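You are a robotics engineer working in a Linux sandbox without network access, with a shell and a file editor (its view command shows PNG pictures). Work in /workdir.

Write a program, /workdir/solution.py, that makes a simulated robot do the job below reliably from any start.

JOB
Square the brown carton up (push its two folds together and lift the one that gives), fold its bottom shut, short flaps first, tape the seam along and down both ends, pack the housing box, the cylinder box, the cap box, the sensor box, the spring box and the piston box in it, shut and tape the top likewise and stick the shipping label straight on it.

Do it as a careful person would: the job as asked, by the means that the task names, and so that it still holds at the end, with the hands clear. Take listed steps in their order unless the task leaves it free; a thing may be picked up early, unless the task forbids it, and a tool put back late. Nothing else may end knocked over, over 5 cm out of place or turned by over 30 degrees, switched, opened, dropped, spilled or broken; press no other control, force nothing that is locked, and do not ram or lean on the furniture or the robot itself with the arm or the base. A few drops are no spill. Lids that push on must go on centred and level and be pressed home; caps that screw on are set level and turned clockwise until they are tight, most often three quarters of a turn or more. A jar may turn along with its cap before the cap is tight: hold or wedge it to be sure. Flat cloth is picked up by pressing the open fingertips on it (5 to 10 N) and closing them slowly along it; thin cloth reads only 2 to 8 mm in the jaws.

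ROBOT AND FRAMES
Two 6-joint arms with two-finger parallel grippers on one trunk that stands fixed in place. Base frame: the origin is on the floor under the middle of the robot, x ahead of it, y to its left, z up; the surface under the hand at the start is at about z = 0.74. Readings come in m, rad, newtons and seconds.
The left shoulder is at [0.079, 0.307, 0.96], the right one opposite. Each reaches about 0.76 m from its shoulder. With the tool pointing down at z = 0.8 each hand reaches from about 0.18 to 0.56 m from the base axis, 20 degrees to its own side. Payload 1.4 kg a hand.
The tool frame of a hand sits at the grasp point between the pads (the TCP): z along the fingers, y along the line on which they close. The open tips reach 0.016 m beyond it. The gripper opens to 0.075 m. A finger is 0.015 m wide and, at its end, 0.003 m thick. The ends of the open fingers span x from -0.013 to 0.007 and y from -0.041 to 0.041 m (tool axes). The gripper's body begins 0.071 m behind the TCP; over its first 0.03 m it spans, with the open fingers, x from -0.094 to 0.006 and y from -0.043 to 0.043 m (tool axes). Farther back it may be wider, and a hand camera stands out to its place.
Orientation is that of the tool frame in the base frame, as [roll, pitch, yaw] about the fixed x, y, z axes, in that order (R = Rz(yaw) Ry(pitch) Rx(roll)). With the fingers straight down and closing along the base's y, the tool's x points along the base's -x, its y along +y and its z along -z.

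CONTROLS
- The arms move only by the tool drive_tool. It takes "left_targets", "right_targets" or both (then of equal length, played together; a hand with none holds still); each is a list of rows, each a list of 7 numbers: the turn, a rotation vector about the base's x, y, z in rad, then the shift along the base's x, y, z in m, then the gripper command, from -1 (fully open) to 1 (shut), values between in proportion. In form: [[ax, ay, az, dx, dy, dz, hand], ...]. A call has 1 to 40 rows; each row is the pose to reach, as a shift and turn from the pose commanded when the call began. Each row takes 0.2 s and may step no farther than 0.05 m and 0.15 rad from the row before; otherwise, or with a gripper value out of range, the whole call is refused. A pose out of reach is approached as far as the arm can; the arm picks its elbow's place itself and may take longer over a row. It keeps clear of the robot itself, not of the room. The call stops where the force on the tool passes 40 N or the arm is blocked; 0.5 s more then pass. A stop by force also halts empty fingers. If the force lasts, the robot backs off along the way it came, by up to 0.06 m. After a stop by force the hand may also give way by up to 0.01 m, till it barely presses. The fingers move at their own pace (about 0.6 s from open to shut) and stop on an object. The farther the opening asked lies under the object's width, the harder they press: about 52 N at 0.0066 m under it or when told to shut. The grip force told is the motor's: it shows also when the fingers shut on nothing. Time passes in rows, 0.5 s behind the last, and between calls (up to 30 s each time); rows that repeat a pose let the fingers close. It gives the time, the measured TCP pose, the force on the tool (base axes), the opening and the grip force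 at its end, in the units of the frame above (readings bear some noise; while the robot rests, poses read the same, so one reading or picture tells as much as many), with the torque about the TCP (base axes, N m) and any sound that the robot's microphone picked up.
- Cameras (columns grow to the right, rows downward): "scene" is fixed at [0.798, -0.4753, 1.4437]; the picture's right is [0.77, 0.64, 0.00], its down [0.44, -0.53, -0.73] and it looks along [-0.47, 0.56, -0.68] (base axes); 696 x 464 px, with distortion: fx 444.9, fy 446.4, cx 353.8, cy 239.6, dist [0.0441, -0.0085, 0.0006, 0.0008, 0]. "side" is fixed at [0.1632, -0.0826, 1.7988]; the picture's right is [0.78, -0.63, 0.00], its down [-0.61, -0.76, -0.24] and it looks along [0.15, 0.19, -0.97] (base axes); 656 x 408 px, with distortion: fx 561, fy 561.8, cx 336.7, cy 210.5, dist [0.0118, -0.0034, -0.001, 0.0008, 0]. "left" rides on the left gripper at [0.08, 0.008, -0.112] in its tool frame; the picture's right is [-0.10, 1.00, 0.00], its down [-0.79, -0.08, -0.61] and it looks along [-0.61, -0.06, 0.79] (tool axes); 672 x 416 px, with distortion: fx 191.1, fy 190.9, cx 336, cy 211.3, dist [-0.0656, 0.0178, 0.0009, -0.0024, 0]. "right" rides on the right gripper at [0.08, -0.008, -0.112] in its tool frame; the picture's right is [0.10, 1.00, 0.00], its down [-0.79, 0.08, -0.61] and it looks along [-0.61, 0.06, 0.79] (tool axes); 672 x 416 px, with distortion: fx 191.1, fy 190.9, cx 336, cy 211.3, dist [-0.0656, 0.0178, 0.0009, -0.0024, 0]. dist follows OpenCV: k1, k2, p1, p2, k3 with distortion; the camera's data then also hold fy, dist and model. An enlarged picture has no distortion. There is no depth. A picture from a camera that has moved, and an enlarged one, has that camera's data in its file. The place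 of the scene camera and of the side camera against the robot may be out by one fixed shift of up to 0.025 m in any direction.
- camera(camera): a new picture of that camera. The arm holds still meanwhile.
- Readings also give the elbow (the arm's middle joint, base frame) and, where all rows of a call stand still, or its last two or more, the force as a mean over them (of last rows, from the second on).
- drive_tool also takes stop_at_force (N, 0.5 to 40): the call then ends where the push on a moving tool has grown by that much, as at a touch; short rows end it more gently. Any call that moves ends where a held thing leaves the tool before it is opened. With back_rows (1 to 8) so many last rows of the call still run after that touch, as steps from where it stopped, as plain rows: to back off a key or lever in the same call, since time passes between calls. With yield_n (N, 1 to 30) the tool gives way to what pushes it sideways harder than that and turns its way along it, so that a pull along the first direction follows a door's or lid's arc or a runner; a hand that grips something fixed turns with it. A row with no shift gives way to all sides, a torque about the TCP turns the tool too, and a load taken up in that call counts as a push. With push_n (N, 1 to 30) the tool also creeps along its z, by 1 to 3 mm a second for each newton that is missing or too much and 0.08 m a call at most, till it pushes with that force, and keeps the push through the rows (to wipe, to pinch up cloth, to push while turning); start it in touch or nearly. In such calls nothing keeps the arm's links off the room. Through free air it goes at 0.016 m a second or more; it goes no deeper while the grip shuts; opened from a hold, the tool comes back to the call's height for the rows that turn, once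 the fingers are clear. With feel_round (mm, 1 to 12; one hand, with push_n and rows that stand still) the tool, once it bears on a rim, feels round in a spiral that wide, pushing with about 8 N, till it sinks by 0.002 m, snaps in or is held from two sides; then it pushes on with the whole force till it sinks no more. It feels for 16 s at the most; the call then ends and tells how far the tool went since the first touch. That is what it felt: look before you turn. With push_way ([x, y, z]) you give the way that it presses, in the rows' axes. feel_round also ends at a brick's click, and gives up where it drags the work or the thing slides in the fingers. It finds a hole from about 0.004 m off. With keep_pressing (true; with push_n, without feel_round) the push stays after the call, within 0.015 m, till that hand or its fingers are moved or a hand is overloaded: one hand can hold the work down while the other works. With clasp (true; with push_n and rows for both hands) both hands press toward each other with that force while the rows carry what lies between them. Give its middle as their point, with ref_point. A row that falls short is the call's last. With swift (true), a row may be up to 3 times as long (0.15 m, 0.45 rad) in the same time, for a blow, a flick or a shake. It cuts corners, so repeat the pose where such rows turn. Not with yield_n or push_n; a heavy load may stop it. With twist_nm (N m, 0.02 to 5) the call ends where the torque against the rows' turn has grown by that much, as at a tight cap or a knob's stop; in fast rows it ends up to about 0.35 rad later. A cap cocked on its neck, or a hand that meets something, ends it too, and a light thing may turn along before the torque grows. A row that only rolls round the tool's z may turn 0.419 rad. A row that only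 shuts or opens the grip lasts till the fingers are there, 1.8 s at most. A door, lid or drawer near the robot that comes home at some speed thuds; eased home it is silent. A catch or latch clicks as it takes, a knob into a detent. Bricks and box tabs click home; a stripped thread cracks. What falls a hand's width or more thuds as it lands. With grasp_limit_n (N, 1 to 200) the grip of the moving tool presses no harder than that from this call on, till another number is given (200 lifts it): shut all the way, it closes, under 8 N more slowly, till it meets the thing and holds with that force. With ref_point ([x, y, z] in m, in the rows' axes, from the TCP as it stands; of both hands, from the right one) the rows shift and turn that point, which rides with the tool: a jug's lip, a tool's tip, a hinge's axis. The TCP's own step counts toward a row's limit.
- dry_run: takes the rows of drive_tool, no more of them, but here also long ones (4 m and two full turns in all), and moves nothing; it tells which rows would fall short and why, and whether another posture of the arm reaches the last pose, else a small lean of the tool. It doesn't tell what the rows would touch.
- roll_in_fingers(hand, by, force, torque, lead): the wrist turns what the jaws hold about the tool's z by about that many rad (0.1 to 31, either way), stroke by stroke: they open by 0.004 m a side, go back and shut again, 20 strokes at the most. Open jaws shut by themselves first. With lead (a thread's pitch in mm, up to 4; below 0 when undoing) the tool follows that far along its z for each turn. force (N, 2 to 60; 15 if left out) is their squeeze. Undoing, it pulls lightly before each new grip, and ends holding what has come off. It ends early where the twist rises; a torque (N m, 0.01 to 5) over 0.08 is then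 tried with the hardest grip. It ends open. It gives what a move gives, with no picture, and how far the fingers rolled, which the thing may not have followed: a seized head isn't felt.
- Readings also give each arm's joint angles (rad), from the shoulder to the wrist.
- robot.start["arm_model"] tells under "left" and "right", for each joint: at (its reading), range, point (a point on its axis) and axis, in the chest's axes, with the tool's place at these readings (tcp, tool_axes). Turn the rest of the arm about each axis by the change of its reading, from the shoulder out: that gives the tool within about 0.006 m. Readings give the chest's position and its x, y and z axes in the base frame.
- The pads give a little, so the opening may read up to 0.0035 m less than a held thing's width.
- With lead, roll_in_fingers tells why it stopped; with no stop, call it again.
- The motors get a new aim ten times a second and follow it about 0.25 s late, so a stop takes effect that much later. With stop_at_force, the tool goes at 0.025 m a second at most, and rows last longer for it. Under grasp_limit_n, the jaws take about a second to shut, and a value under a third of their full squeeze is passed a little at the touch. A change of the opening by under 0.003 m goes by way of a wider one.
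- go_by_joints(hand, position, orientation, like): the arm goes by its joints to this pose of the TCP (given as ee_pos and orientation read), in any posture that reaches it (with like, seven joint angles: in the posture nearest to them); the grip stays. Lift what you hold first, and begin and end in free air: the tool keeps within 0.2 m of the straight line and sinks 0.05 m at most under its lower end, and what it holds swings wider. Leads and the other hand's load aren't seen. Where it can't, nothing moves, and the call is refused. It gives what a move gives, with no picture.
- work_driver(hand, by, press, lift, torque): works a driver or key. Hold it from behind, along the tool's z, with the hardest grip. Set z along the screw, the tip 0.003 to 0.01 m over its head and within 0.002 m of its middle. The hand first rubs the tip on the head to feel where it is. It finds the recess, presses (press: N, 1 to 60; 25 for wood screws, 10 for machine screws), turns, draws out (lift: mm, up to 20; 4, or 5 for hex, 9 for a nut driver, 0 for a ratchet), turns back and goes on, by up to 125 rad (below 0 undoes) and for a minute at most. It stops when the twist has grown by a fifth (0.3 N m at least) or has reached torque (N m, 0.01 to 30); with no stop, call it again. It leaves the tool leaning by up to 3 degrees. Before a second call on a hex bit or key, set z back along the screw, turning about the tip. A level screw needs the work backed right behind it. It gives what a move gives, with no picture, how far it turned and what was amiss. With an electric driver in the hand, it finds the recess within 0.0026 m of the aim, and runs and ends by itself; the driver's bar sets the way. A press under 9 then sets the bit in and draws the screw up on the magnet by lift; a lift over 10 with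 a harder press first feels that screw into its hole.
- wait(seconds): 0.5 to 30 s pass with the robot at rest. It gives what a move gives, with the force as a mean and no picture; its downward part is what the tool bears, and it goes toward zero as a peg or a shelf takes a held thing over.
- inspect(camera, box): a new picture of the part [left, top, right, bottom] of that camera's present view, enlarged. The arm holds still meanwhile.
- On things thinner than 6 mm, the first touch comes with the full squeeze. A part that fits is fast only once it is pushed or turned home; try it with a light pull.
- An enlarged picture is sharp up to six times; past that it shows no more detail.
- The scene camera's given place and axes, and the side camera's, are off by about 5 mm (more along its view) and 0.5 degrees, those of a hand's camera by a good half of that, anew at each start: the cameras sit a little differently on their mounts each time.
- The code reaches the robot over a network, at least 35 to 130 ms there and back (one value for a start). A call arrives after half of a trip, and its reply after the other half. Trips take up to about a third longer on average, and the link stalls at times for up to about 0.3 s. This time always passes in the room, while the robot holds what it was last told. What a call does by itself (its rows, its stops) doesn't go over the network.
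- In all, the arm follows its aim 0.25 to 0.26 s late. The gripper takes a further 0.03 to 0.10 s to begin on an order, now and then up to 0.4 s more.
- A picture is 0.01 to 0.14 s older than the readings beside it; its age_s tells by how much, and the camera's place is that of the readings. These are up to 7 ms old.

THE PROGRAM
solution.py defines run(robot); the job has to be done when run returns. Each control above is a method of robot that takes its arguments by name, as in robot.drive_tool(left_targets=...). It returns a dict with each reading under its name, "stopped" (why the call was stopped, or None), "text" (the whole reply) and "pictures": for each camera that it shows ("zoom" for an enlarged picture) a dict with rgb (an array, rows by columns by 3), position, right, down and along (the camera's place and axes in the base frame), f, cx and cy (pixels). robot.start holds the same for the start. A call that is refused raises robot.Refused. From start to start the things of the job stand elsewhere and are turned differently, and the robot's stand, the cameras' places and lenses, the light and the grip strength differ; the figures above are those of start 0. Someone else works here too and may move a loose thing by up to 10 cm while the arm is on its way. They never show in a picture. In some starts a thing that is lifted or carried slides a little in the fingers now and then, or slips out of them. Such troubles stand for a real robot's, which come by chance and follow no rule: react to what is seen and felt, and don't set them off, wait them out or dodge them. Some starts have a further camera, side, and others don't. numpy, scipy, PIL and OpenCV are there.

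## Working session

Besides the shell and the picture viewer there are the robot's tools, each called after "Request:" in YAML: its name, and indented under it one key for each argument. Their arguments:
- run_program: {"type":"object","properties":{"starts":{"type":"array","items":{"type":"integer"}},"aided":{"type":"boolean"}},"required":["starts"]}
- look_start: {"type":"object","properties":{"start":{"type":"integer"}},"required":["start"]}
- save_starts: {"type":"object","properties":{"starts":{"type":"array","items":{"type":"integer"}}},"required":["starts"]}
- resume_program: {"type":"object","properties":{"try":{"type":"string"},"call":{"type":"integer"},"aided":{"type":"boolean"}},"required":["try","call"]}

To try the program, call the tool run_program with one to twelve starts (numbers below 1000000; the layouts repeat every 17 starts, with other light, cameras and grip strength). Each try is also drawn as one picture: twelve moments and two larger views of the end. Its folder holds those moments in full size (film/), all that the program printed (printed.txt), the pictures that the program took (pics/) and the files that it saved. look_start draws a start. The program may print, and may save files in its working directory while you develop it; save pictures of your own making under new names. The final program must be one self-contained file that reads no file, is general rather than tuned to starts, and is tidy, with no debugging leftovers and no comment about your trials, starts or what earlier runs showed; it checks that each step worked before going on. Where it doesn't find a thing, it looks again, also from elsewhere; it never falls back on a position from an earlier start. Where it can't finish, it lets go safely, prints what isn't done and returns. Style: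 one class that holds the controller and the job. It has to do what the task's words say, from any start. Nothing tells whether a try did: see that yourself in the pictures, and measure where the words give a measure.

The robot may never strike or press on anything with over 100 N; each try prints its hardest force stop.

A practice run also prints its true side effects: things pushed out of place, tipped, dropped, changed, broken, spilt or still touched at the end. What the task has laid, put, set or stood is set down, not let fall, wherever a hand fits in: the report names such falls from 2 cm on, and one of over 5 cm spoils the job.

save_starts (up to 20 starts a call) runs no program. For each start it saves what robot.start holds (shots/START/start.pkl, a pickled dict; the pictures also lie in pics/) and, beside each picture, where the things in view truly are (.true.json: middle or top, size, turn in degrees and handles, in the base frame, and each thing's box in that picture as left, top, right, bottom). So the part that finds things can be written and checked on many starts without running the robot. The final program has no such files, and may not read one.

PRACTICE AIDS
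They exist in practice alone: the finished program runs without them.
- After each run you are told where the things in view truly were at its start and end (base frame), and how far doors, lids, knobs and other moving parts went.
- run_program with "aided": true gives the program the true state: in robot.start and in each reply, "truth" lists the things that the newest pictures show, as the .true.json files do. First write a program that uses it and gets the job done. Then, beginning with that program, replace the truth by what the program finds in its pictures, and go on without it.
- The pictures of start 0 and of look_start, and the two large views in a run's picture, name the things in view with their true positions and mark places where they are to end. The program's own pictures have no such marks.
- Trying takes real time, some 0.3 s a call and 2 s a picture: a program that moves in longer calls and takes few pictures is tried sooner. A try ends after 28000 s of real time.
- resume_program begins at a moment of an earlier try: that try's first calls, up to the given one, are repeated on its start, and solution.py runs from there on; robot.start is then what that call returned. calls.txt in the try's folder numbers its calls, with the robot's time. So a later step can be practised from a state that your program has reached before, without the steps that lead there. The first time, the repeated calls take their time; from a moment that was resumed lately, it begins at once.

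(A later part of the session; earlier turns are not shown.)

```bash
cd /workdir && cat src/a_geom.py src/b_arm.py src/c_vision.py
```

```text
"""Erects a flat carton, tapes its bottom, packs six boxes, tapes the top and labels it.

Lengths are in metres, forces in newtons and angles in degrees, except for joint angles and
rotation vectors, which are in radians. A pose is a pair (position, rotation matrix).
"""
import re
from collections import namedtuple
from functools import lru_cache, partial

import cv2
import numpy as np
from scipy.spatial.distance import cdist
from scipy.spatial.transform import Rotation

X, Y, Z = np.eye(3)
HANDS = ("left", "right")
TABLE = 0.74


# ---------------------------------------------------------------- geometry

def vec(*values):
    return np.array(values, float)


def unit(v):
    return np.asarray(v, float) / np.linalg.norm(v)


def sin(angle):
    return np.sin(np.radians(angle))


def cos(angle):
    return np.cos(np.radians(angle))


def heading(angle):
    """The level unit vector with this azimuth."""
    return vec(cos(angle), sin(angle), 0)


def azimuth(v):
    return np.degrees(np.arctan2(v[1], v[0]))


def wrap(angle, period=360):
    return (angle + period / 2) % period - period / 2


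def cross(a, b):
    return vec(a[1] * b[2] - a[2] * b[1], a[2] * b[0] - a[0] * b[2], a[0] * b[1] - a[1] * b[0])


def from_rotvec(v):
    angle = np.linalg.norm(v)
    if angle < 1e-12:
        return np.eye(3)
    x, y, z = np.asarray(v) / angle
    skew = np.array([[0, -z, y], [z, 0, -x], [-y, x, 0]])
    return np.eye(3) + np.sin(angle) * skew + (1 - np.cos(angle)) * skew @ skew


def to_rotvec(rot):
    return Rotation.from_matrix(rot).as_rotvec()


def turn(axis, angle):
    return from_rotvec(unit(axis) * np.radians(angle))


def frame(z, x=None, y=None):
    """The rotation with this z axis whose x (or y) axis is nearest to the one given."""
    z = unit(z)
    x = unit(x - z * (x @ z)) if x is not None else unit(cross(y, z))
    return np.column_stack([x, cross(z, x), z])


def least_squares(residuals, x, steps, rounds=3, tolerance=None):
    """Gauss-Newton. Residuals beyond `tolerance` (one value, or one each) count less and less."""
    x = np.array(x, float)
    for _ in range(rounds):
        now = residuals(x)
        slopes = np.column_stack([residuals(x + step) - now for step in np.diag(steps)])
        shift = np.zeros(len(x))
        for _ in range(1 if tolerance is None else 4):
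            left = now + slopes @ shift
            weight = np.ones(len(now)) if tolerance is None else 1 / (1 + (left / tolerance) ** 2)
            shift = np.linalg.lstsq(slopes * np.sqrt(weight)[:, None], -now * np.sqrt(weight), rcond=None)[0]
        x += shift * steps
    return x


# ---------------------------------------------------------------- the arms

SIDE = {"left": -1, "right": 1}
OTHER = {"left": "right", "right": "left"}
SHOULDER = {"left": vec(0.06, 0.3, 0.96), "right": vec(0.06, -0.3, 0.96)}
JOINT_RANGE = np.array([[-2.583, 3.019], [-1.536, 2.059], [0.035, 3.054],
                        [-1.536, 1.536], [0.035, 3.107], [-2.059, 2.059]])
JOINT_STIFFNESS = vec(80, 80, 80, 10, 10, 10)
JOINT_DRAG = vec(2.3, 6.3, 5.3, 3.5, 3.9, 4.0) / 1000
JOINT_LEVER = vec(0.4, 0.4, 0.35, 0.3, 0.3, 0.3)
UPPER_ARM, FOREARM, ELBOW_OFFSET, WRIST = 0.264, 0.245, 0.06, 0.074
WRIST_TO_TCP = vec(0.0441, 0, 0.1663)
TIP = vec(0, 0, 0.016)
WIDE = 0.075
FINGERTIP = vec(0.004, 0.0388, 0.016)
DOWN = np.diag([-1.0, 1.0, -1.0])

Chain = namedtuple("Chain", "tcp rot points axes")


def chain(hand, joints):
    """Forward kinematics: the tool's pose, and a point on each joint's axis with that axis."""
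    side = SIDE[hand]
    out = vec(np.cos(joints[0]), side * np.sin(joints[0]), 0)
    across = vec(-out[1], out[0], 0)
    upper, fore, wrist = (np.sin(a) * out + np.cos(a) * Z for a in np.cumsum(joints[1:4]))
    shoulder = SHOULDER[hand] + 0.02 * out
    elbow = shoulder + UPPER_ARM * upper
    pitch = elbow + ELBOW_OFFSET * cross(fore, across) + FOREARM * fore
    yaw = pitch + WRIST * wrist
    under = cross(across, wrist)
    z = np.sin(joints[4]) * wrist + side * np.cos(joints[4]) * across
    x = np.cos(joints[5]) * under + side * np.sin(joints[5]) * cross(z, under)
    rot = np.column_stack([x, cross(z, x), z])
    return Chain(yaw + rot @ WRIST_TO_TCP, rot,
                 np.array([SHOULDER[hand], shoulder, elbow, pitch, yaw, yaw]),
                 np.array([side * Z, across, across, across, side * under, side * z]))


def joints_for(hand, pos, rot):
    """Inverse kinematics: the joint angles, and their room to the nearest limit in radians."""
    side = SIDE[hand]
    wrist = pos - rot @ WRIST_TO_TCP - SHOULDER[hand]
    swing = np.arctan2(wrist[1], wrist[0])
    out = vec(np.cos(swing), np.sin(swing), 0)
    z = rot[:, 2]
    lateral = np.arcsin(np.clip(z[1] * out[0] - z[0] * out[1], -1, 1))
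    pitch = np.arctan2(-z[2], z @ out)
    pitch += 2 * np.pi * (pitch < -1.5)
    ahead = np.hypot(wrist[0], wrist[1]) - 0.02 - WRIST * np.cos(pitch)
    up = wrist[2] + WRIST * np.sin(pitch)
    fore, span = np.hypot(FOREARM, ELBOW_OFFSET), np.hypot(ahead, up)
    bend = np.arccos(np.clip((span ** 2 - UPPER_ARM ** 2 - fore ** 2) / (2 * UPPER_ARM * fore), -1, 1))
    lift = np.arctan2(ahead, up) - np.arctan2(fore * np.sin(bend), UPPER_ARM + fore * np.cos(bend))
    elbow = bend + np.arctan2(ELBOW_OFFSET, FOREARM)
    under = -np.sin(pitch) * out - np.cos(pitch) * Z
    roll = np.arctan2(cross(under, rot[:, 0]) @ z, under @ rot[:, 0])
    joints = vec(side * swing, lift, elbow, pitch - lift - elbow + np.pi / 2,
                 np.pi / 2 - side * lateral, side * roll)
    room = min((joints - JOINT_RANGE[:, 0]).min(), (JOINT_RANGE[:, 1] - joints).min(),
               8 * (UPPER_ARM + fore - span))
    return joints, room


@lru_cache(None)
def hand_balls(opening):
    """The hand as balls (x, y, z, radius) in the tool frame; the last four are its camera."""
    balls = []
    for side in (1, -1):
        for x, z, r in ((0.003, 0.012, 0.004), (-0.005, 0.012, 0.004), (0.002, 0.001, 0.006),
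                        (-0.013, 0.002, 0.006), (0, -0.013, 0.008), (-0.024, -0.011, 0.008),
                        (-0.003, -0.031, 0.011), (-0.022, -0.03, 0.011), (-0.04, -0.028, 0.01),
                        (-0.005, -0.056, 0.014), (-0.03, -0.055, 0.014), (-0.055, -0.05, 0.014),
                        (-0.079, -0.058, 0.014)):
            balls.append((x, side * (opening / 2 + r - 0.002), z, r))
        balls += [(x, side * 0.026, -0.084, 0.018) for x in (-0.01, -0.033, -0.056, -0.079)]
    balls += [(-0.01, 0, -0.084, 0.018), (-0.079, 0, -0.088, 0.018)]
    balls += [(-0.044, 0, z, 0.034) for z in (-0.11, -0.138, -0.166)]
    balls += [(0.005, 0, -0.122, 0.01), (0.03, 0, -0.122, 0.01), (0.055, 0, -0.122, 0.01), (0.086, 0, -0.12, 0.019)]
    return np.array(balls)


def placed(balls, pos, rot):
    return np.column_stack([balls[:, :3] @ rot.T + pos, balls[:, 3]])


def link_balls(hand, joints):
    """Upper arm, forearm and wrist as balls in the base frame."""
    _, shoulder, elbow, pitch, yaw, _ = chain(hand, joints).points
    fore = turn(cross(Z, shoulder - SHOULDER[hand]), np.degrees(np.arctan2(ELBOW_OFFSET, FOREARM))) @ unit(pitch - elbow)
    centres = np.vstack([np.linspace(shoulder, elbow, 9), np.linspace(pitch - FOREARM * fore, pitch, 9),
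                         (pitch + yaw) / 2, yaw])
    return np.column_stack([centres, np.full(len(centres), 0.035)])


# ---------------------------------------------------------------- models of the things

Prism = namedtuple("Prism", "normals offsets starts ends faces")
Part = namedtuple("Part", "shape pos rot colour")


def prism(corners, low, high):
    """A convex solid: a polygon, given anticlockwise, drawn out along z."""
    corners = np.asarray(corners, float)
    count = len(corners)
    index = np.arange(count)
    sides = np.roll(corners, -1, 0) - corners
    normals = np.column_stack([sides[:, 1], -sides[:, 0], 0 * index]) / np.linalg.norm(sides, axis=1)[:, None]
    foot, top = (np.column_stack([corners, np.full(count, z)]) for z in (low, high))
    return Prism(np.vstack([normals, -Z, Z]), np.r_[(normals * foot).sum(1), -low, high],
                 np.vstack([foot, top, foot]), np.vstack([np.roll(foot, -1, 0), np.roll(top, -1, 0), top]),
                 np.column_stack([np.tile(index, 3), np.r_[0 * index + count, 0 * index + count + 1, np.roll(index, 1)]]))


def block(x0, x1, y0, y1, z0, z1):
    return prism([(x0, y0), (x1, y0), (x1, y1), (x0, y1)], z0, z1)


def disc(x, y, radius, low, high):
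    return prism([(x + radius * cos(a), y + radius * sin(a)) for a in range(0, 360, 15)], low, high)


LENGTH, WIDTH, FLAP, CARD = 0.22, 0.15, 0.075, 0.0035
SHORT_HINGE, LONG_HINGE = 0.042, 0.0455
END = LENGTH / 2 + CARD
FLANK = WIDTH / 2 + CARD
RIM = LONG_HINGE + FLAP
FACE = LONG_HINGE + CARD / 2
WALLS = [block(-half, half, 0, CARD, -hinge, hinge)
         for half, hinge in ((WIDTH / 2, SHORT_HINGE), (LENGTH / 2, LONG_HINGE))]
FLAPS = [block(-half + 0.003, half - 0.003, -CARD / 2, CARD / 2, 0, FLAP) for half in (WIDTH / 2, LENGTH / 2)]


def carton_parts(centre, axes, corner=90, upper=(0, 0, 0, 0), lower=(0, 0, 0, 0)):
    """Walls and flaps. The axes are length u, width v and tube w; sides go +u, +v, -u, -v."""
    u, v, w = axes.T
    slant = cos(corner) * u + sin(corner) * v
    parts = []
    for index in range(4):
        sign, long = (1, 1, -1, -1)[index], index % 2
        middle = centre + sign * (WIDTH / 2 * slant if long else LENGTH / 2 * u)
        out = sign * (v if long else cross(slant, w))
        parts.append(Part(WALLS[long], middle, frame(w, y=out), "card"))
        for up, fold in ((w, upper[index]), (-w, lower[index])):
            hinge = middle + CARD / 2 * out + (LONG_HINGE if long else SHORT_HINGE) * up
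            rot = frame(cos(fold) * up - sin(fold) * out, x=cross(out, up))
            parts.append(Part(FLAPS[long], hinge, rot, "card"))
    return parts


@lru_cache(64)
def lying_carton(x, y, yaw, corner=2):
    """The tube, flat or opened, lying on a long wall."""
    u = heading(yaw)
    centre = vec(x, y, TABLE + CARD + WIDTH / 2 * sin(corner))
    return carton_parts(centre, np.column_stack([u, Z, cross(u, Z)]), corner)


BOARD_TOP = TABLE + 0.008
BOXES = {"housing": ("red", vec(0.088, 0.046, 0.030)), "cylinder": ("green", vec(0.088, 0.046, 0.034)),
         "cap": ("blue", vec(0.088, 0.046, 0.036)), "sensor": ("white", vec(0.080, 0.036, 0.026)),
         "spring": ("yellow", vec(0.056, 0.042, 0.028)), "piston": ("black", vec(0.052, 0.046, 0.030))}
BOX_SHAPES = {name: block(-size[0] / 2, size[0] / 2, -size[1] / 2, size[1] / 2, 0, size[2])
              for name, (_, size) in BOXES.items()}
BOARD = block(-0.135, 0.135, -0.12, 0.12, 0, BOARD_TOP - TABLE)


@lru_cache(64)
def box_parts(name, x, y, yaw, foot=BOARD_TOP):
    return [Part(BOX_SHAPES[name], vec(x, y, foot), turn(Z, yaw), BOXES[name][0])]


def board_parts(x, y, yaw):
    return [Part(BOARD, vec(x, y, TABLE), turn(Z, yaw), "card")]


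# The gun's frame: x from the handle to the roller, -y toward the work, z up while it lies on its side.
GUN_HEIGHT = 0.029
ROLLER, ROLLER_RADIUS = vec(0.139, -0.051, 0), 0.0115
GUN = [(block(-0.15, -0.025, -0.0275, -0.0075, -0.015, 0.015), "red"),
       (disc(0.035, 0.0095, 0.053, -0.024, 0.024), "tape"), (disc(0.035, 0.0095, 0.037, 0.0, 0.0245), "red")]


def gun_parts(pos, rot):
    return [Part(shape, pos, rot, colour) for shape, colour in GUN]


def lying_gun(x, y, yaw):
    return gun_parts(vec(x, y, TABLE + GUN_HEIGHT), turn(Z, yaw))


# The label's frame: x along its length, away from the end that sticks out of the feeder.
LABEL_LENGTH, LABEL_WIDTH, FEEDER_HEIGHT = 0.114, 0.076, 0.075
LABEL = block(-LABEL_LENGTH / 2, LABEL_LENGTH / 2, -LABEL_WIDTH / 2, LABEL_WIDTH / 2, -0.0002, 0.0002)
FEEDER = block(-0.034, 0.084, -0.06, 0.06, -FEEDER_HEIGHT, -0.001)


def feeder_parts(x, y, yaw):
    pose = vec(x, y, TABLE + FEEDER_HEIGHT), turn(Z, yaw)
    return [Part(LABEL, *pose, "paper"), Part(FEEDER, *pose, "")]


# A thing's model by x, y and yaw; the colour, width and height of the patch that it shows; how many
# such patches are worth a closer look; and the yaws to try.
Thing = namedtuple("Thing", "model colour width height patches yaws")
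THINGS = {"carton": Thing(lying_carton, "card", 0.24, 0.01, 1, range(-180, 0, 6)),
          "board": Thing(board_parts, "card", 0.22, 0.008, 3, range(-180, 0, 6)),
          **{name: Thing(partial(box_parts, name), colour, 0.05, 0.025, 4, range(-180, 0, 12))
             for name, (colour, _) in sorted(BOXES.items(), key=lambda item: item[1][0] == "white")},
          "gun": Thing(lying_gun, "red", 0.09, 0.053, 2, range(-180, 180, 6)),
          "label": Thing(feeder_parts, "paper", 0.08, FEEDER_HEIGHT, 4, range(-110, 70, 10))}


# ---------------------------------------------------------------- seeing

# Hue, its tolerance and the least and greatest saturation, in the plane of log(R/G) and log(B/G).
HUES = {"card": (-56, 16, 0.17, 9), "tape": (-58, 13, 0.52, 9), "red": (-3, 22, 0.33, 9),
        "green": (-143, 28, 0.33, 9), "blue": (116, 28, 0.28, 9), "yellow": (-84, 13, 0.38, 9),
        "table": (-162, 35, 0.11, 0.4)}
TABLE_TONE = vec(-0.21, -0.07, 0)

Edges = namedtuple("Edges", "part local pixel normal inner scale")


def ramp(value, edge, width):
    return np.clip(0.5 + (value - edge) / width, 0, 1)


def likeness(view, colour):
    """For each pixel, how much it looks like the named colour, from 0 to 1."""
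    if colour not in view["maps"]:
        red, blue, light = cv2.split(view["tone"])
        saturation = np.hypot(red, blue)
        if colour == "white":
            like = ramp(-saturation, -0.16, 0.08) * ramp(light, -0.7, 0.2)
        elif colour == "paper":
            like = ramp(-saturation, -0.13, 0.1) * ramp(light, 0.25, 0.25)
        elif colour == "black":
            like = ramp(-saturation, -0.26, 0.1) * ramp(-light, 0.65, 0.3)
        else:
            hue, spread, least, most = HUES[colour]
            off = np.abs(wrap(np.degrees(np.arctan2(blue, red)) - hue))
            like = ramp(-off, -spread, 10) * ramp(saturation, least, 0.12) * ramp(-saturation, -most, 0.12)
        view["maps"][colour] = like.astype(np.float32)
    return view["maps"][colour]


def project(view, points, pose=None):
    """Pixels of points in the base frame; those far outside the field get negative ones."""
    pos, rot = pose or view["pose"]
    local = (np.atleast_2d(points) - pos) @ rot
    depth = np.maximum(local[..., 2], 1e-6)
    x, y = np.clip(local[..., 0] / depth, -9, 9), np.clip(local[..., 1] / depth, -9, 9)
    k1, k2, p1, p2, k3 = view["dist"]
    r = x * x + y * y
    gain = 1 + r * (k1 + r * (k2 + r * k3))
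    bent = np.stack([x * gain + 2 * p1 * x * y + p2 * (r + 2 * x * x),
                     y * gain + p1 * (r + 2 * y * y) + 2 * p2 * x * y], -1)
    return np.where(r[..., None] < 6, bent * view["focal"] + view["middle"], -999)


def rays(view, pixels):
    """Unit directions of pixels in the base frame."""
    (fx, fy), (cx, cy) = view["focal"], view["middle"]
    flat = cv2.undistortPointsIter(np.asarray(pixels, float).reshape(-1, 1, 2),
                                   np.array([[fx, 0, cx], [0, fy, cy], [0, 0, 1]]), view["dist"],
                                   None, None, (3, 20, 1e-7))[:, 0]
    ways = np.column_stack([flat, np.ones(len(flat))]) @ view["pose"][1].T
    return ways / np.linalg.norm(ways, axis=1)[:, None]


def sample(image, pixels):
    """The image's values at an array of pixels; zero outside it."""
    flat = pixels.reshape(-1, 2).astype(np.float32)
    grid = np.resize(flat, (len(flat) // 1024 + 1, 1024, 2))
    values = cv2.remap(image, grid[..., 0], grid[..., 1], cv2.INTER_LINEAR)
    return values.reshape(-1, *image.shape[2:])[:len(flat)].reshape(pixels.shape[:-1] + image.shape[2:])


def first_hits(origin, ways, parts):
    """Distance to, index of and face normal of the first part that each ray meets."""
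    nearest, which, normal = np.full(len(ways), np.inf), np.full(len(ways), -1), np.zeros((len(ways), 3))
    for index, part in enumerate(parts):
        normals = part.shape.normals @ part.rot.T
        slope = ways @ normals.T + 1e-12
        reach = (part.shape.offsets - normals @ (origin - part.pos)) / slope
        entries = np.where(slope < 0, reach, -np.inf)
        enter = entries.max(1)
        hit = (enter < np.where(slope > 0, reach, np.inf).min(1)) & (enter > 0) & (enter < nearest)
        nearest[hit], which[hit], normal[hit] = enter[hit], index, normals[entries.argmax(1)[hit]]
    return nearest, which, normal


def outline(view, parts, screens=(), spacing=0.008):
    """Points on the edges of the parts that should show in the view; `screens` only hide them."""
    eye = view["pose"][0]
    owner, local, along, outward = [], [], [], []
    for index, part in enumerate(parts):
        shape = part.shape
        facing = shape.normals @ (part.rot.T @ (eye - part.pos)) > shape.offsets
        for edge in np.flatnonzero(facing[shape.faces[:, 0]] != facing[shape.faces[:, 1]]):
            run = shape.ends[edge] - shape.starts[edge]
            count = int(np.linalg.norm(run) / spacing + 0.5)
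            if count and part.colour:
                local.append(shape.starts[edge] + np.outer((np.arange(count) + 0.5) / count, run))
                owner += [index] * count
                along += [part.rot @ unit(run)] * count
                outward += [part.rot @ shape.normals[shape.faces[edge]].sum(0)] * count
    owner, local = np.array(owner, int), np.vstack(local + [np.zeros((0, 3))])
    along, outward = np.reshape(along, (-1, 3)), np.reshape(outward, (-1, 3))
    points = on_parts(parts, owner, local)
    distance = np.linalg.norm(points - eye, axis=1)
    ways = (points - eye) / distance[:, None]
    aside = np.cross(ways, along)
    aside *= (np.sign((aside * outward).sum(1)) / (np.linalg.norm(aside, axis=1) + 1e-9))[:, None]
    solids = list(parts) + list(screens)
    nudge = aside / distance[:, None]
    before, _, own_face = first_hits(eye, ways - 0.004 * nudge, solids)
    beyond, behind, next_face = first_hits(eye, ways + 0.004 * nudge, solids)
    colours = np.array([part.colour for part in solids] + [""])
    inner = colours[behind] == colours[owner]
    pixel = project(view, points)
    tangent = project(view, points + 0.001 * along) - pixel
    normal = tangent[:, ::-1] * (1, -1) / (np.linalg.norm(tangent, axis=1)[:, None] + 1e-9)
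    scale = (normal * (project(view, points + 0.001 * aside) - pixel)).sum(1) / 0.001
    normal *= np.sign(scale)[:, None]
    keep = (np.minimum(before, beyond) > distance - 0.015) & (np.abs(scale) > 50)
    keep &= first_hits(eye, ways, solids)[0] > distance - 0.002
    keep &= ~inner | ((own_face * next_face).sum(1) < 0.7)
    if view["free"] is not None:
        keep &= sample(view["free"], pixel) > 0.9
    return Edges(*(field[keep] for field in (owner, local, pixel, normal, inner, np.abs(scale))))


def on_parts(parts, owner, local):
    """Points given in their parts' frames, in the base frame."""
    rots, origins = np.array([part.rot for part in parts]), np.array([part.pos for part in parts])
    return np.einsum("nij,nj->ni", rots[owner], local) + origins[owner]


def match(view, parts, edges, reach):
    """Seeks each edge point across its edge, as far as `reach`: the pixels found and their quality."""
    if not len(edges.part):
        return edges.pixel, np.zeros(0)
    span = np.clip(reach * edges.scale, 3, 60)
    steps = np.arange(-int(span.max()) - 5, int(span.max()) + 6)
    tangent = edges.normal[:, ::-1] * (1, -1)
    lines = (edges.pixel[:, None, None] + steps[:, None, None] * edges.normal[:, None, None]
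             + vec(-1.5, 0, 1.5)[:, None] * tangent[:, None, None])
    like = np.zeros(lines.shape[:2])
    colours = np.array([part.colour for part in parts])[edges.part]
    for colour in set(colours):
        like[colours == colour] = sample(likeness(view, colour), lines[colours == colour]).mean(2)
    shade = sample(view["rgb"], lines).mean(2)
    slope = np.linalg.norm(np.gradient(shade, axis=1), axis=2)
    inside = np.maximum(np.roll(like, 1, 1), (np.roll(like, 2, 1) + np.roll(like, 3, 1)) / 2)
    outside = (np.roll(like, -2, 1) + np.roll(like, -3, 1) + np.roll(like, -4, 1)) / 3
    fits = np.where(edges.inner[:, None], 0.6 * inside * outside, np.clip(inside - outside, 0, 1))
    quality = fits * slope / (slope + np.where(edges.inner, 6, 2)[:, None])
    quality *= (slope >= np.roll(slope, 1, 1)) & (slope >= np.roll(slope, -1, 1)) & (np.abs(steps) <= span[:, None])
    free = sample(view["free"], lines[:, :, 1])
    quality *= (np.roll(free, 4, 1) > 0.9) & (np.roll(free, -4, 1) > 0.9)
    best = (quality * np.exp(-(steps / span[:, None]) ** 2)).argmax(1)
    rows = np.arange(len(best))
    low, top, high = (slope[rows, (best + k) % len(steps)] for k in (-1, 0, 1))
    offset = steps[best] + np.clip(0.5 * (high - low) / (2 * top - low - high + 1e-6), -0.5, 0.5)
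    return edges.pixel + offset[:, None] * edges.normal, quality[rows, best]


def sightings(view, parts, reach, screens=(), spacing=0.008):
    """The edge points that were found, at the pixels where they were, and how many were sought."""
    edges = outline(view, parts, screens, spacing)
    pixel, quality = match(view, parts, edges, reach)
    return Edges(*(field[quality > 0.25] for field in edges._replace(pixel=pixel))), np.sum(~edges.inner)


def misses(view, parts, edges, pose=None):
    """How far, in metres at the thing, the model's edges lie from where they were seen."""
    pixel = project(view, on_parts(parts, edges.part, edges.local), pose)
    return np.clip(((pixel - edges.pixel) * edges.normal).sum(1) / edges.scale, -0.1, 0.1)



def fit(views, model, guess, spread, reaches=(0.02, 0.012, 0.007, 0.004), screens=(), pose_of=None):
    """Fits the numbers of a model, and by `pose_of` those of the camera, to the edges in the views.

    `spread` gives the guess's standard deviations, or its covariance. Returns the numbers, their
    covariance and the share of the outline that was found where the model puts it.
    """
    guess, spread = np.array(guess, float), np.array(spread, float)
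    covariance = np.diag(spread ** 2) if spread.ndim == 1 else spread
    whiten = np.linalg.inv(np.linalg.cholesky(covariance))
    steps = 0.01 * np.sqrt(np.diag(covariance))

    def gaps(x):
        parts = model(x)
        return np.concatenate([misses(view, parts, edges, pose_of and pose_of(x))
                               for view, (edges, _) in zip(views, seen)])

    def residuals(x):
        return np.r_[gaps(x) / noise, whiten @ (x - guess)]

    x = guess
    for reach in reaches:
        for view in views if pose_of else ():
            view["pose"] = pose_of(x)
        seen = [sightings(view, model(x), reach, screens) for view in views]
        inner = np.concatenate([edges.inner for edges, _ in seen])
        blur = np.concatenate([1 / edges.scale for edges, _ in seen])
        noise = np.hypot(reach / 3, blur) * np.where(inner, 2, 1)
        x = least_squares(residuals, x, steps, 1, np.r_[np.full(len(noise), 0.7), np.full(len(x), np.inf)])
    now = residuals(x)
    good = np.abs(gaps(x)) < np.hypot(0.002, blur)
    slopes = np.column_stack([residuals(x + step) - now for step in np.diag(steps)]) / steps
    slopes = slopes[np.r_[good, np.ones(len(x), bool)]]
    return x, np.linalg.inv(slopes.T @ slopes), np.sum(good & ~inner) / (sum(n for _, n in seen) + 4)


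def search(views, model, middle, radius, yaws, screens=(), step=0.006):
    """Tries a model at all places within `radius` of the middle: rows of score, x, y and yaw, best first."""
    shifts = np.mgrid[-radius:radius + 1e-6:step, -radius:radius + 1e-6:step, 0:1].reshape(3, -1).T
    found = []
    for yaw in yaws:
        parts, score = model(*middle, yaw), np.zeros(len(shifts))
        for view in views:
            edges = outline({**view, "free": None}, parts, screens, 0.012)
            colours = np.array([part.colour for part in parts])[edges.part]
            for colour in set(colours):
                use = (colours == colour) & ~edges.inner
                pixels = project(view, on_parts(parts, edges.part[use], edges.local[use]) + shifts[:, None])
                across = edges.normal[use] * np.maximum(0.55 * step * edges.scale[use], 1.5)[:, None]
                like = likeness(view, colour)
                score += ((sample(like, pixels - across) - sample(like, pixels + across))
                          * sample(view["free"], pixels)).sum(1) / np.sum(~edges.inner)
        found.append((score.max(), *(middle + shifts[score.argmax(), :2]), yaw))
    peaks = [row for k, row in enumerate(found) if row[0] >= max(found[k - 1][0], found[(k + 1) % len(found)][0])]
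    return np.array(sorted(peaks, reverse=True))


CELL = 0.01
FLOOR = np.stack(np.meshgrid(np.arange(-0.3, 1.0, CELL), np.arange(-0.9, 0.9, CELL), indexing="ij"), -1)


def from_above(view, image, height):
    """The image laid on the grid FLOOR at this height."""
    return sample(image, project(view, np.dstack([FLOOR, np.full(FLOOR.shape[:2], height)])))


def on_floor(grid, points):
    return sample(grid, ((points[..., :2] - FLOOR[0, 0]) / CELL)[..., ::-1])


def mosaic(views, colour, height):
    """For each cell of FLOOR, how much it looks like the colour at this height above the table."""
    like = sum(from_above(view, likeness(view, colour) * view["free"], TABLE + height) for view in views)
    return like / (sum(from_above(view, view["free"], TABLE + height) for view in views) + 0.3)


def patches(cover, width, region, count):
    """The middles of the clearest patches of about this width within a region of FLOOR."""
    blur = width / CELL / 3
    cover = (cv2.GaussianBlur(cover, (0, 0), blur) - 0.9 * cv2.GaussianBlur(cover, (0, 0), 2 * blur)) * region
    middles = []
    while len(middles) < count and cover.max() > 0.03:
        middles.append(FLOOR[np.unravel_index(cover.argmax(), cover.shape)])
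        cover[np.linalg.norm(FLOOR - middles[-1], axis=2) < width] = 0
    return middles


def best_views(views, point, radius, count):
    """The views that show most of a disc round the point, largest and from highest up."""
    def worth(view):
        ring = project(view, [point + radius * heading(angle) for angle in range(0, 360, 30)])
        sight = view["pose"][0] - point
        return sample(view["free"], ring).mean() ** 4 * view["focal"][0] * sight[2] ** 2 / np.linalg.norm(sight) ** 3

    return sorted(views, key=worth, reverse=True)[:count]


def footprint(parts, margin=0.0):
    """The cells of FLOOR under the parts."""
    cells = np.zeros(FLOOR.shape[:2], np.uint8)
    for part in parts:
        corners = ((part.shape.starts @ part.rot.T + part.pos)[:, :2] - FLOOR[0, 0]) / CELL
        cv2.fillConvexPoly(cells, cv2.convexHull(np.round(corners[:, ::-1]).astype(np.int32)), 1)
    size = 2 * round(margin / CELL) + 1
    return cv2.dilate(cells, np.ones((size, size), np.uint8)) > 0


def colour_cast(view, tone):
    """A camera's colour cast and brightness, told by the green top of the table."""
    near = (np.abs(FLOOR[..., 0] - 0.45) < 0.25) & (np.abs(FLOOR[..., 1]) < 0.5)
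    tones = from_above(view, tone, TABLE)[near & (from_above(view, np.ones_like(tone[..., 0]), TABLE) > 0.99)]
    green = -tones[:, 0] - tones[:, 1]
    rough = np.median(tones[(green > np.percentile(green, 75)) & (green < np.percentile(green, 97))], 0)
    table = np.median(tones[np.linalg.norm(tones[:, :2] - rough[:2], axis=1) < 0.06], 0)
    return (table - TABLE_TONE).astype(np.float32)
```

```bash
cd /workdir && cat src/d_core.py src/e_survey.py
```

```text
# ---------------------------------------------------------------- what the hands aim for

# A true pose of the tool, its opening, and the force that it is to exert at a point of its own frame.
Aim = namedtuple("Aim", "pos rot opening force at", defaults=(None, np.zeros(3), TIP))


def touching(point, rot, opening=None, force=np.zeros(3), at=TIP):
    """The aim that brings the tool's point `at` to the given point."""
    return Aim(point - rot @ at, rot, opening, force, at)


def shifted(aim, by, opening=None):
    """The aim moved aside, exerting no force."""
    return Aim(aim.pos + by, aim.rot, aim.opening if opening is None else opening, at=aim.at)


def gap(balls, parts):
    """A lower bound of the distance between balls and parts."""
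    least = 1.0
    for part in parts:
        local = (balls[:, :3] - part.pos) @ part.rot
        least = min(least, ((local @ part.shape.normals.T - part.shape.offsets).max(1) - balls[:, 3]).min())
    return least


BEAM = Part(block(-0.13, 0.13, -0.46, 0.46, 0.86, 0.9), np.zeros(3), np.eye(3), "")
POLE = Part(disc(0, 0, 0.01, 0, 2), np.zeros(3), np.eye(3), "")
TABLE_TOP = Part(block(-1, 2, -2, 2, 0, TABLE), np.zeros(3), np.eye(3), "")
PARKED = vec(-0.25, -0.1, 1.9, 1.34, 1.57, -0.25)
OVER_MIDDLE = [(0.9, 0.45, 1.3, 1.3, 1.57, 0.9), (1.0, 0.5, 1.4, 1.3, 2.2, 0.3), (0.8, 0.5, 1.3, 1.2, 1.7, -1.5),
               (-0.2, -0.4, 2.7, 0.0, 0.8, -0.7), (0.5, 0.2, 2.3, -0.2, 0.9, 1.0), (-0.1, 0.4, 2.0, 1.2, 1.1, 0.8)]
OVER_SIDE = [(-0.25, 0.0, 1.75, 1.35, 1.57, 0.1), (-0.2, -0.1, 1.9, 1.3, 1.7, 1.7), (0.1, -0.2, 2.5, 0.5, 2.3, -1.0)]

# How far the readings may be out. An arm: its joints' zeros, its camera's mount and its own mount.
ARM_DOUBT = np.repeat([0.015, 0.05, 0.0012, 0.005, 0.006, 0.007], 3)
CAMERA_DOUBT = np.repeat([0.02, 0.01], 3)
VIEW_DOUBT = np.repeat([0.0008, 0.003], 3)
PLACE_DOUBT = vec(0.03, 0.03, 10)


class Packer:
    """Controls the robot and does the job."""

    def __init__(self, robot):
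        self.robot = robot
        self.readings = robot.start
        self.heard = []
        self.cameras = {name: picture for name, picture in robot.start["pictures"].items() if name != "zoom"}
        self.errors = {name: np.zeros(18 if name in HANDS else 6) for name in self.cameras}
        self.casts = {}
        self.places = {}
        self.carton = []
        self.room = self.free = np.full(FLOOR.shape[:2], 1, np.float32)
        self.sent = {hand: self.read_pose(hand) for hand in HANDS}
        self.aims = {hand: Aim(*self.sent[hand], WIDE) for hand in HANDS}
        self.drag = {hand: np.zeros(6) for hand in HANDS}
        self.held = {hand: np.zeros((0, 4)) for hand in HANDS}
        self.weight = {hand: (0, np.zeros(3)) for hand in HANDS}

    # ------------------------------------------------------------ readings

    def call(self, control, **arguments):
        reply = getattr(self.robot, control)(**arguments)
        if "left_ee_pos" in reply:
            self.readings = reply
        self.heard += re.findall(r"heard: (.*)", reply["text"])
        return reply

    def read_pose(self, hand):
        return (vec(*self.readings[hand + "_ee_pos"]),
                Rotation.from_euler("xyz", self.readings[hand + "_orientation"]).as_matrix())

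    def opening(self, hand):
        return self.readings[hand + "_opening"]

    def true_pose(self, hand, read=None, errors=None):
        """Where the tool truly is when its pose reads so."""
        errors = self.errors[hand] if errors is None else errors
        arm = chain(hand, joints_for(hand, *(read or self.read_pose(hand)))[0] + errors[:6])
        tilt, pivot = from_rotvec(errors[15:18]), vec(0.4, 0, TABLE)
        return pivot + errors[12:15] + tilt @ (arm.tcp - pivot), tilt @ arm.rot

    def joints(self, hand, aim):
        """The joint angles, as they would read, that put the tool truly at the aim, and their room."""
        errors = self.errors[hand]
        tilt, pivot = from_rotvec(-errors[15:18]), vec(0.4, 0, TABLE)
        joints, room = joints_for(hand, pivot + tilt @ (aim.pos - errors[12:15] - pivot), tilt @ aim.rot)
        joints -= errors[:6]
        limits = min((joints - JOINT_RANGE[:, 0]).min(), (JOINT_RANGE[:, 1] - joints).min())
        return joints, min(limits, room + 0.1)

    def aim_at(self, hand, joints, opening=None):
        return Aim(*self.true_pose(hand, chain(hand, vec(*joints))[:2]), opening)

    # ------------------------------------------------------------ moving

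    def command(self, hand, aim, drag):
        """The pose to ask for so that the soft joints reach the aim, bear the load and exert the force."""
        joints = np.clip(self.joints(hand, aim)[0], *JOINT_RANGE.T)
        arm = chain(hand, joints)
        weight, centre = self.weight[hand]
        for force, point in ((aim.force, aim.at), (weight * Z, centre)):
            joints = joints + np.cross(arm.axes, arm.tcp + arm.rot @ point - arm.points) @ force / JOINT_STIFFNESS
        return chain(hand, np.clip(joints + drag, JOINT_RANGE[:, 0] + 0.02, JOINT_RANGE[:, 1] - 0.02))[:2]

    def move(self, paths, pace=0.04, hold=0, **options):
        """Takes each hand through its aims in step with the other, at `pace` metres a row."""
        paths = {hand: [path] if isinstance(path, Aim) else list(path) for hand, path in paths.items()}
        steps = {hand: [self.aims[hand]] for hand in paths}
        for leg in range(max(map(len, paths.values()))):
            ends = {hand: (steps[hand][-1], path[min(leg, len(path) - 1)]) for hand, path in paths.items()}
            count = max(self.rows_between(hand, *ends[hand], pace) for hand in paths)
            for hand, (start, end) in ends.items():
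                swing = to_rotvec(end.rot @ start.rot.T)
                for share in np.arange(1, count + 1) / count:
                    steps[hand].append(Aim(start.pos + share * (end.pos - start.pos),
                                           from_rotvec(share * swing) @ start.rot,
                                           start.opening if end.opening is None else end.opening,
                                           start.force + share * (end.force - start.force),
                                           start.at + share * (end.at - start.at)))
        steps = {hand: path[1:] + path[-1:] * hold for hand, path in steps.items()}
        for first in range(0, len(next(iter(steps.values()))), 40):
            self.drive({hand: path[first:first + 40] for hand, path in steps.items()}, options)

    def rows_between(self, hand, start, end, pace):
        (pos0, rot0), (pos1, rot1) = (self.command(hand, aim, 0) for aim in (start, end))
        return int(max(np.linalg.norm(pos1 - pos0) / pace, np.linalg.norm(to_rotvec(rot1 @ rot0.T)) / 0.12)) + 1

    def drive(self, steps, options):
        rows, commands = {}, {}
        for hand, path in steps.items():
            commands[hand], before = [], self.joints(hand, self.aims[hand])[0]
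            for aim in path:
                joints = self.joints(hand, aim)[0]
                self.drag[hand] = np.clip(self.drag[hand] + 2 * (joints - before), -JOINT_DRAG, JOINT_DRAG)
                commands[hand].append(self.command(hand, aim, self.drag[hand]))
                before = joints
            pos0, rot0 = self.sent[hand]
            rows[hand + "_targets"] = [np.r_[to_rotvec(rot @ rot0.T), pos - pos0, 1 - 2 * aim.opening / WIDE].tolist()
                                       for aim, (pos, rot) in zip(path, commands[hand])]
        reply = self.call("drive_tool", **rows, **options)
        short = re.search(r"out of reach.*?rows? (\d+)", reply["text"])
        for hand, path in steps.items():
            if reply["stopped"] or short:
                self.sent[hand] = self.read_pose(hand)
                self.aims[hand] = Aim(*self.true_pose(hand), path[-1].opening)
            else:
                self.sent[hand], self.aims[hand] = commands[hand][-1], path[-1]
        if reply["stopped"] or short:
            raise RuntimeError(f"a move ended early ({reply['stopped'] or 'out of reach'})")

    def balls(self, hand, aim):
        """The hand with what it holds, and the arm's links, as two sets of balls."""
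        opening = self.aims[hand].opening if aim.opening is None else aim.opening
        return (placed(np.vstack([hand_balls(round(opening, 3)), self.held[hand]]), aim.pos, aim.rot),
                link_balls(hand, joints_for(hand, aim.pos, aim.rot)[0]))

    def clearance(self, own, other, parts):
        """The room to spare between one arm's balls and the other's, the robot's frame, walls and parts."""
        tool, links = own
        every = np.vstack(own)
        least = min(gap(np.vstack([tool, links[-3:]]), [BEAM, POLE]) - 0.015, gap(every, parts) - 0.005,
                    (on_floor(self.room, every) - every[:, 3]).min())
        if other is not None:
            theirs = np.vstack(other)
            apart = cdist(every[:, :3], theirs[:, :3]) - every[:, 3:] - theirs[:, 3] - 0.05
            apart[:len(tool), :len(other[0])] += 0.04
            least = min(least, apart.min())
        return least

    def obstacles(self, without=()):
        """The parts of all things that stand on the table."""
        parts = [TABLE_TOP] + ([] if "carton" in without else list(self.carton))
        for name, place in self.places.items():
            if name not in without and name != "carton":
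                parts += THINGS[name].model(*place)
        return parts

    def travel(self, hand, goal):
        """Takes a hand through free air to an aim, round whatever is in the way."""
        parts, other = self.obstacles(), self.balls(OTHER[hand], self.aims[OTHER[hand]])
        first, last = (np.clip(self.joints(hand, aim)[0], *JOINT_RANGE.T) for aim in (self.aims[hand], goal))

        def spare(joints):
            return self.clearance(self.balls(hand, self.aim_at(hand, joints, goal.opening)), other, parts)

        def between(stops):
            return np.vstack([np.linspace(a, b, int(np.abs((b - a) * JOINT_LEVER).sum() / 0.04) + 2)[1:]
                              for a, b in zip(stops, stops[1:])])

        ends = [(joints, min(spare(joints), 0.02) - 0.003) for joints in (first, last)]
        chance = np.random.default_rng(0)
        detours = [[np.clip(first + share * (last - first) + chance.normal(0, size, 6) / np.sqrt(JOINT_LEVER),
                            JOINT_RANGE[:, 0] + 0.05, JOINT_RANGE[:, 1] - 0.05) for share in shares]
                   for size in np.linspace(0.05, 0.4, 250) for shares in ((0.5,), (0.1, 0.9))]
        best = (-np.inf, None)
        for stops in [[]] + detours:
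            path, worst = between([first, *stops, last]), 0
            for joints in chance.permutation(path):
                wanted = min(0.02, *(end + 0.1 * np.abs((joints - at) * JOINT_LEVER).sum() for at, end in ends))
                worst = min(worst, spare(joints) - wanted)
                if worst < best[0]:
                    break
            else:
                best = (worst, path)
            if best[0] >= 0:
                break
        if best[0] < -0.022:
            raise RuntimeError(f"there is no free way for the {hand} hand")
        self.move({hand: [self.aim_at(hand, joints, goal.opening) for joints in best[1][:-1]] + [goal]})

    def park(self, *hands):
        for hand in hands:
            self.travel(hand, self.aim_at(hand, PARKED))

    # ------------------------------------------------------------ looking

    def camera_pose(self, view, errors):
        pos, rot = view["given"]
        if view["camera"] not in HANDS:
            return pos + errors[:3], from_rotvec(errors[3:]) @ rot
        (read_pos, read_rot), (true_pos, true_rot) = view["read"], self.true_pose(view["camera"], view["read"], errors)
        return (true_pos + true_rot @ (read_rot.T @ (pos - read_pos) + errors[6:9]),
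                true_rot @ from_rotvec(errors[9:12]) @ read_rot.T @ rot)

    def optics(self, camera, picture):
        view = {"camera": camera, "read": camera in HANDS and self.read_pose(camera), "maps": {},
                "given": (vec(*picture["position"]), frame(vec(*picture["along"]), x=vec(*picture["right"]))),
                "focal": vec(picture["f"], picture.get("fy", picture["f"])), "middle": vec(picture["cx"], picture["cy"]),
                "dist": vec(*picture.get("dist", np.zeros(5)))}
        view["pose"] = self.camera_pose(view, self.errors[camera])
        return view

    def develop(self, camera, picture):
        """A picture with its optics, its colours freed of the cast, and a mask of the robot's arms."""
        view = self.optics(camera, picture)
        view["rgb"] = cv2.GaussianBlur(np.asarray(picture["rgb"], np.float32), (0, 0), 0.7)
        logs = np.log(view["rgb"] + 4)
        tone = np.dstack([logs[..., 0] - logs[..., 1], logs[..., 2] - logs[..., 1], logs.mean(2)])
        if camera not in self.casts:
            self.casts[camera] = colour_cast(view, tone)
        view["tone"] = tone - self.casts[camera]
        height, width = tone.shape[:2]
        grid = np.stack(np.meshgrid(np.arange(2, width, 4), np.arange(2, height, 4)), -1)
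        ways, hidden = rays(view, grid), False
        for hand in HANDS:
            balls = np.vstack(self.balls(hand, Aim(*self.true_pose(hand), self.opening(hand))))
            offsets, radii = balls[:, :3] - view["pose"][0], balls[:, 3] + (0.003 if hand == camera else 0.01)
            tangents = (offsets ** 2).sum(1) - radii ** 2
            hidden |= (ways @ offsets[tangents > 0.003].T > np.sqrt(tangents[tangents > 0.003])).any(1)
        if view["pose"][0][0] < 0.2:
            hidden |= first_hits(view["pose"][0], ways, [BEAM])[1] == 0
        view["free"] = cv2.resize(1 - hidden.reshape(grid.shape[:2]).astype(np.float32), (width, height))
        return view

    def look(self, camera):
        return self.develop(camera, self.call("camera", camera=camera)["pictures"][camera])

    def watch(self, point, radius):
        """Enlarged views of a place from the fixed cameras."""
        views = []
        for camera in sorted(set(self.cameras) - set(HANDS)):
            optics = self.optics(camera, self.cameras[camera])
            half = radius * optics["focal"] / np.linalg.norm(point - optics["pose"][0])
            size = np.shape(self.cameras[camera]["rgb"])[1::-1]
            box = np.clip(project(optics, point) + [-half, half], 0, size).astype(int)
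            if (box[1] - box[0] > 0.8 * half).all():
                views.append(self.develop(camera, self.call("inspect", camera=camera, box=box.ravel().tolist())["pictures"]["zoom"]))
        return views

    def find(self, name, views, region, least=0.45):
        """Seeks a thing within a region of FLOOR and gives its place, or None."""
        thing, screens = THINGS[name], self.obstacles([name, "board"])[1:]
        best, merit = None, 0
        for middle in patches(mosaic(views, thing.colour, thing.height) * region, thing.width, region, thing.patches):
            for view in best_views(views, vec(*middle, TABLE + thing.height), 0.02 + 0.7 * thing.width, 3):
                rough = search([view], thing.model, middle, 0.015 + thing.width / 3, thing.yaws, screens,
                               0.004 + thing.width / 30)
                for score, *guess in rough[rough[:, 0] > max(merit, 0.15)][:2]:
                    place, _, share = fit([view], lambda x: thing.model(*x), guess, PLACE_DOUBT,
                                          (0.012, 0.007, 0.004), screens)
                    if share > least and score * share > merit:
                        best, merit = place, score * share
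        return best

    # ------------------------------------------------------------ survey

    def survey(self):
        """Finds the things, and from many views of them the errors of the arms and cameras."""
        for camera, picture in self.cameras.items():
            self.develop(camera, picture)
        views = []
        self.park("left")
        for hand in ("right", "left"):
            for posture in OVER_MIDDLE + OVER_SIDE:
                self.travel(hand, self.aim_at(hand, posture, WIDE))
                views.append(self.look(hand))
            self.park(hand)
        views += [self.look(camera) for camera in self.cameras if camera not in HANDS]
        for hand in HANDS:
            self.find_mount(hand, [view for view in views if view["camera"] == hand])
        for middle in patches(mosaic(views, "card", 0.01), 0.24, self.haunt("carton"), 1):
            found = (self.find("carton", [view], np.linalg.norm(FLOOR - middle, axis=2) < 0.3, 0.72)
                     for view in best_views(views, vec(*middle, TABLE), 0.22, 8))
            self.places["carton"] = next((place for place in found if place is not None), None)
        if self.places.get("carton") is None:
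            raise RuntimeError("the flat carton was not found")
        self.calibrate(views)
        self.carton = lying_carton(*self.places["carton"])
        for swing in (-0.7, -1.2, 0.3, None):
            for name in THINGS:
                if name not in self.places and (place := self.find(name, views, self.haunt(name))) is not None:
                    self.places[name] = place
            missing = [name for name in THINGS if name not in self.places]
            if not missing:
                break
            if swing is None:
                raise RuntimeError("not found: " + ", ".join(missing))
            self.map_table(views)
            for hand in HANDS:
                aim = self.aim_at(hand, (swing, 0.1, 1.6, 1.3, 1.57, 0))
                if self.clearance(self.balls(hand, aim), None, self.obstacles()) > 0:
                    self.travel(hand, aim)
                    views.append(self.look(hand))
                    self.park(hand)
        self.calibrate(views)
        self.carton = lying_carton(*self.places["carton"])
        self.map_table(views)

    def find_mount(self, hand, views):
        """Sets the place of a hand's camera by the open fingertips, which stay dark in all its views."""
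        view, errors = views[0], self.errors[hand]
        dark = np.max([each["tone"][..., 2] for each in views], 0) < -0.45
        pos, rot = self.true_pose(hand, view["read"])
        tips = pos + np.array([FINGERTIP, FINGERTIP * (1, -1, 1)]) @ rot.T
        seen = []
        for column, row in project(view, tips).astype(int):
            rows, columns = np.nonzero(dark[row - 22:row + 22, column - 22:column + 22])
            if len(rows) == 0:
                return
            seen.append((column - 22 + columns[rows < rows.min() + 3].mean(), row - 22 + rows.min()))

        def residuals(shift):
            pose = self.camera_pose(view, np.r_[errors[:6], shift, errors[9:]])
            return np.r_[(project(view, tips, pose) - seen).ravel() / 0.5, shift / 0.004]

        errors[6:9] = least_squares(residuals, np.zeros(3), np.full(3, 1e-4))

    def calibrate(self, views):
        """Takes in one view after another, refining the cameras' errors and the things' places together."""
        doubts = {**{name: ARM_DOUBT if name in HANDS else CAMERA_DOUBT for name in self.errors},
                  **{name: PLACE_DOUBT for name in self.places}, "view": VIEW_DOUBT}
        ends = np.cumsum([len(doubt) for doubt in doubts.values()])
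        slots = {name: slice(end - len(doubts[name]), end) for name, end in zip(doubts, ends)}
        state = np.concatenate([*self.errors.values(), *self.places.values(), np.zeros(6)])
        prior = np.diag(np.concatenate(list(doubts.values())) ** 2)
        covariance = prior.copy()
        reaches = (0.015, 0.008, 0.004) if len(self.places) > 1 else (0.05, 0.04, 0.025, 0.012, 0.006)

        def model(x):
            return [part for name in self.places for part in THINGS[name].model(*x[slots[name]])]

        def pose_of(x):
            pos, rot = self.camera_pose(view, x[slots[view["camera"]]])
            return pos + x[-6:-3], from_rotvec(x[-3:]) @ rot

        for view in views:
            state[-6:], covariance[-6:], covariance[:, -6:] = 0, prior[-6:], prior[:, -6:]
            if view["camera"] not in HANDS:
                place, view["pose"] = state[slots["carton"]], pose_of(state)
                seen = search([view], lying_carton, place[:2], 0.07, place[2:])[0]
                state[slots[view["camera"]]][:2] += place[:2] - seen[1:3]
            x, narrowed, view["share"] = fit([view], model, state, covariance, reaches, pose_of=pose_of)
            if view["share"] > 0.5:
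                state, covariance = x, (narrowed + narrowed.T) / 2
        self.places = {name: state[slots[name]] for name in self.places}
        self.errors = {name: state[slots[name]] for name in self.errors}
        for view in views:
            view["pose"] = self.camera_pose(view, self.errors[view["camera"]])

    def haunt(self, name):
        """The region of FLOOR in which to seek a thing at first."""
        region = np.minimum(*(np.linalg.norm(FLOOR - SHOULDER[hand][:2], axis=2) for hand in HANDS)) < 0.7
        for other, place in self.places.items():
            covered = footprint(THINGS[other].model(*place))
            region &= covered if name in BOXES and other == "board" else ~covered
        return region

    def map_table(self, views):
        """Maps how far each spot is from the rim of the bare table, and from walls and tall things."""
        bare = (mosaic(views, "table", 0) > 0.3) | footprint(self.carton, 0.01)
        known = footprint(self.obstacles()[1:], 0.03)
        top = cv2.morphologyEx((bare | known).astype(np.uint8), cv2.MORPH_CLOSE, np.ones((7, 7), np.uint8))
        top = cv2.morphologyEx(top, cv2.MORPH_OPEN, np.ones((5, 5), np.uint8))
        ray = FLOOR / (np.linalg.norm(FLOOR, axis=2, keepdims=True) + 1e-9)
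        nearer = sum(on_floor(top, FLOOR * share) for share in np.linspace(0, 1, 40)) > 0
        farther = sum(on_floor(top, FLOOR + ray * step) for step in np.linspace(0, 0.8, 40)) > 0
        room = top | farther & ~nearer | (FLOOR[..., 0] < 0.3) & (np.abs(FLOOR[..., 1]) < 0.47)
        room = cv2.dilate(cv2.morphologyEx(room, cv2.MORPH_CLOSE, np.ones((5, 5), np.uint8)), np.ones((3, 3), np.uint8))
        self.free = CELL * cv2.distanceTransform(bare.astype(np.uint8), cv2.DIST_L2, 5)
        self.room = CELL * cv2.distanceTransform(room, cv2.DIST_L2, 5)
```

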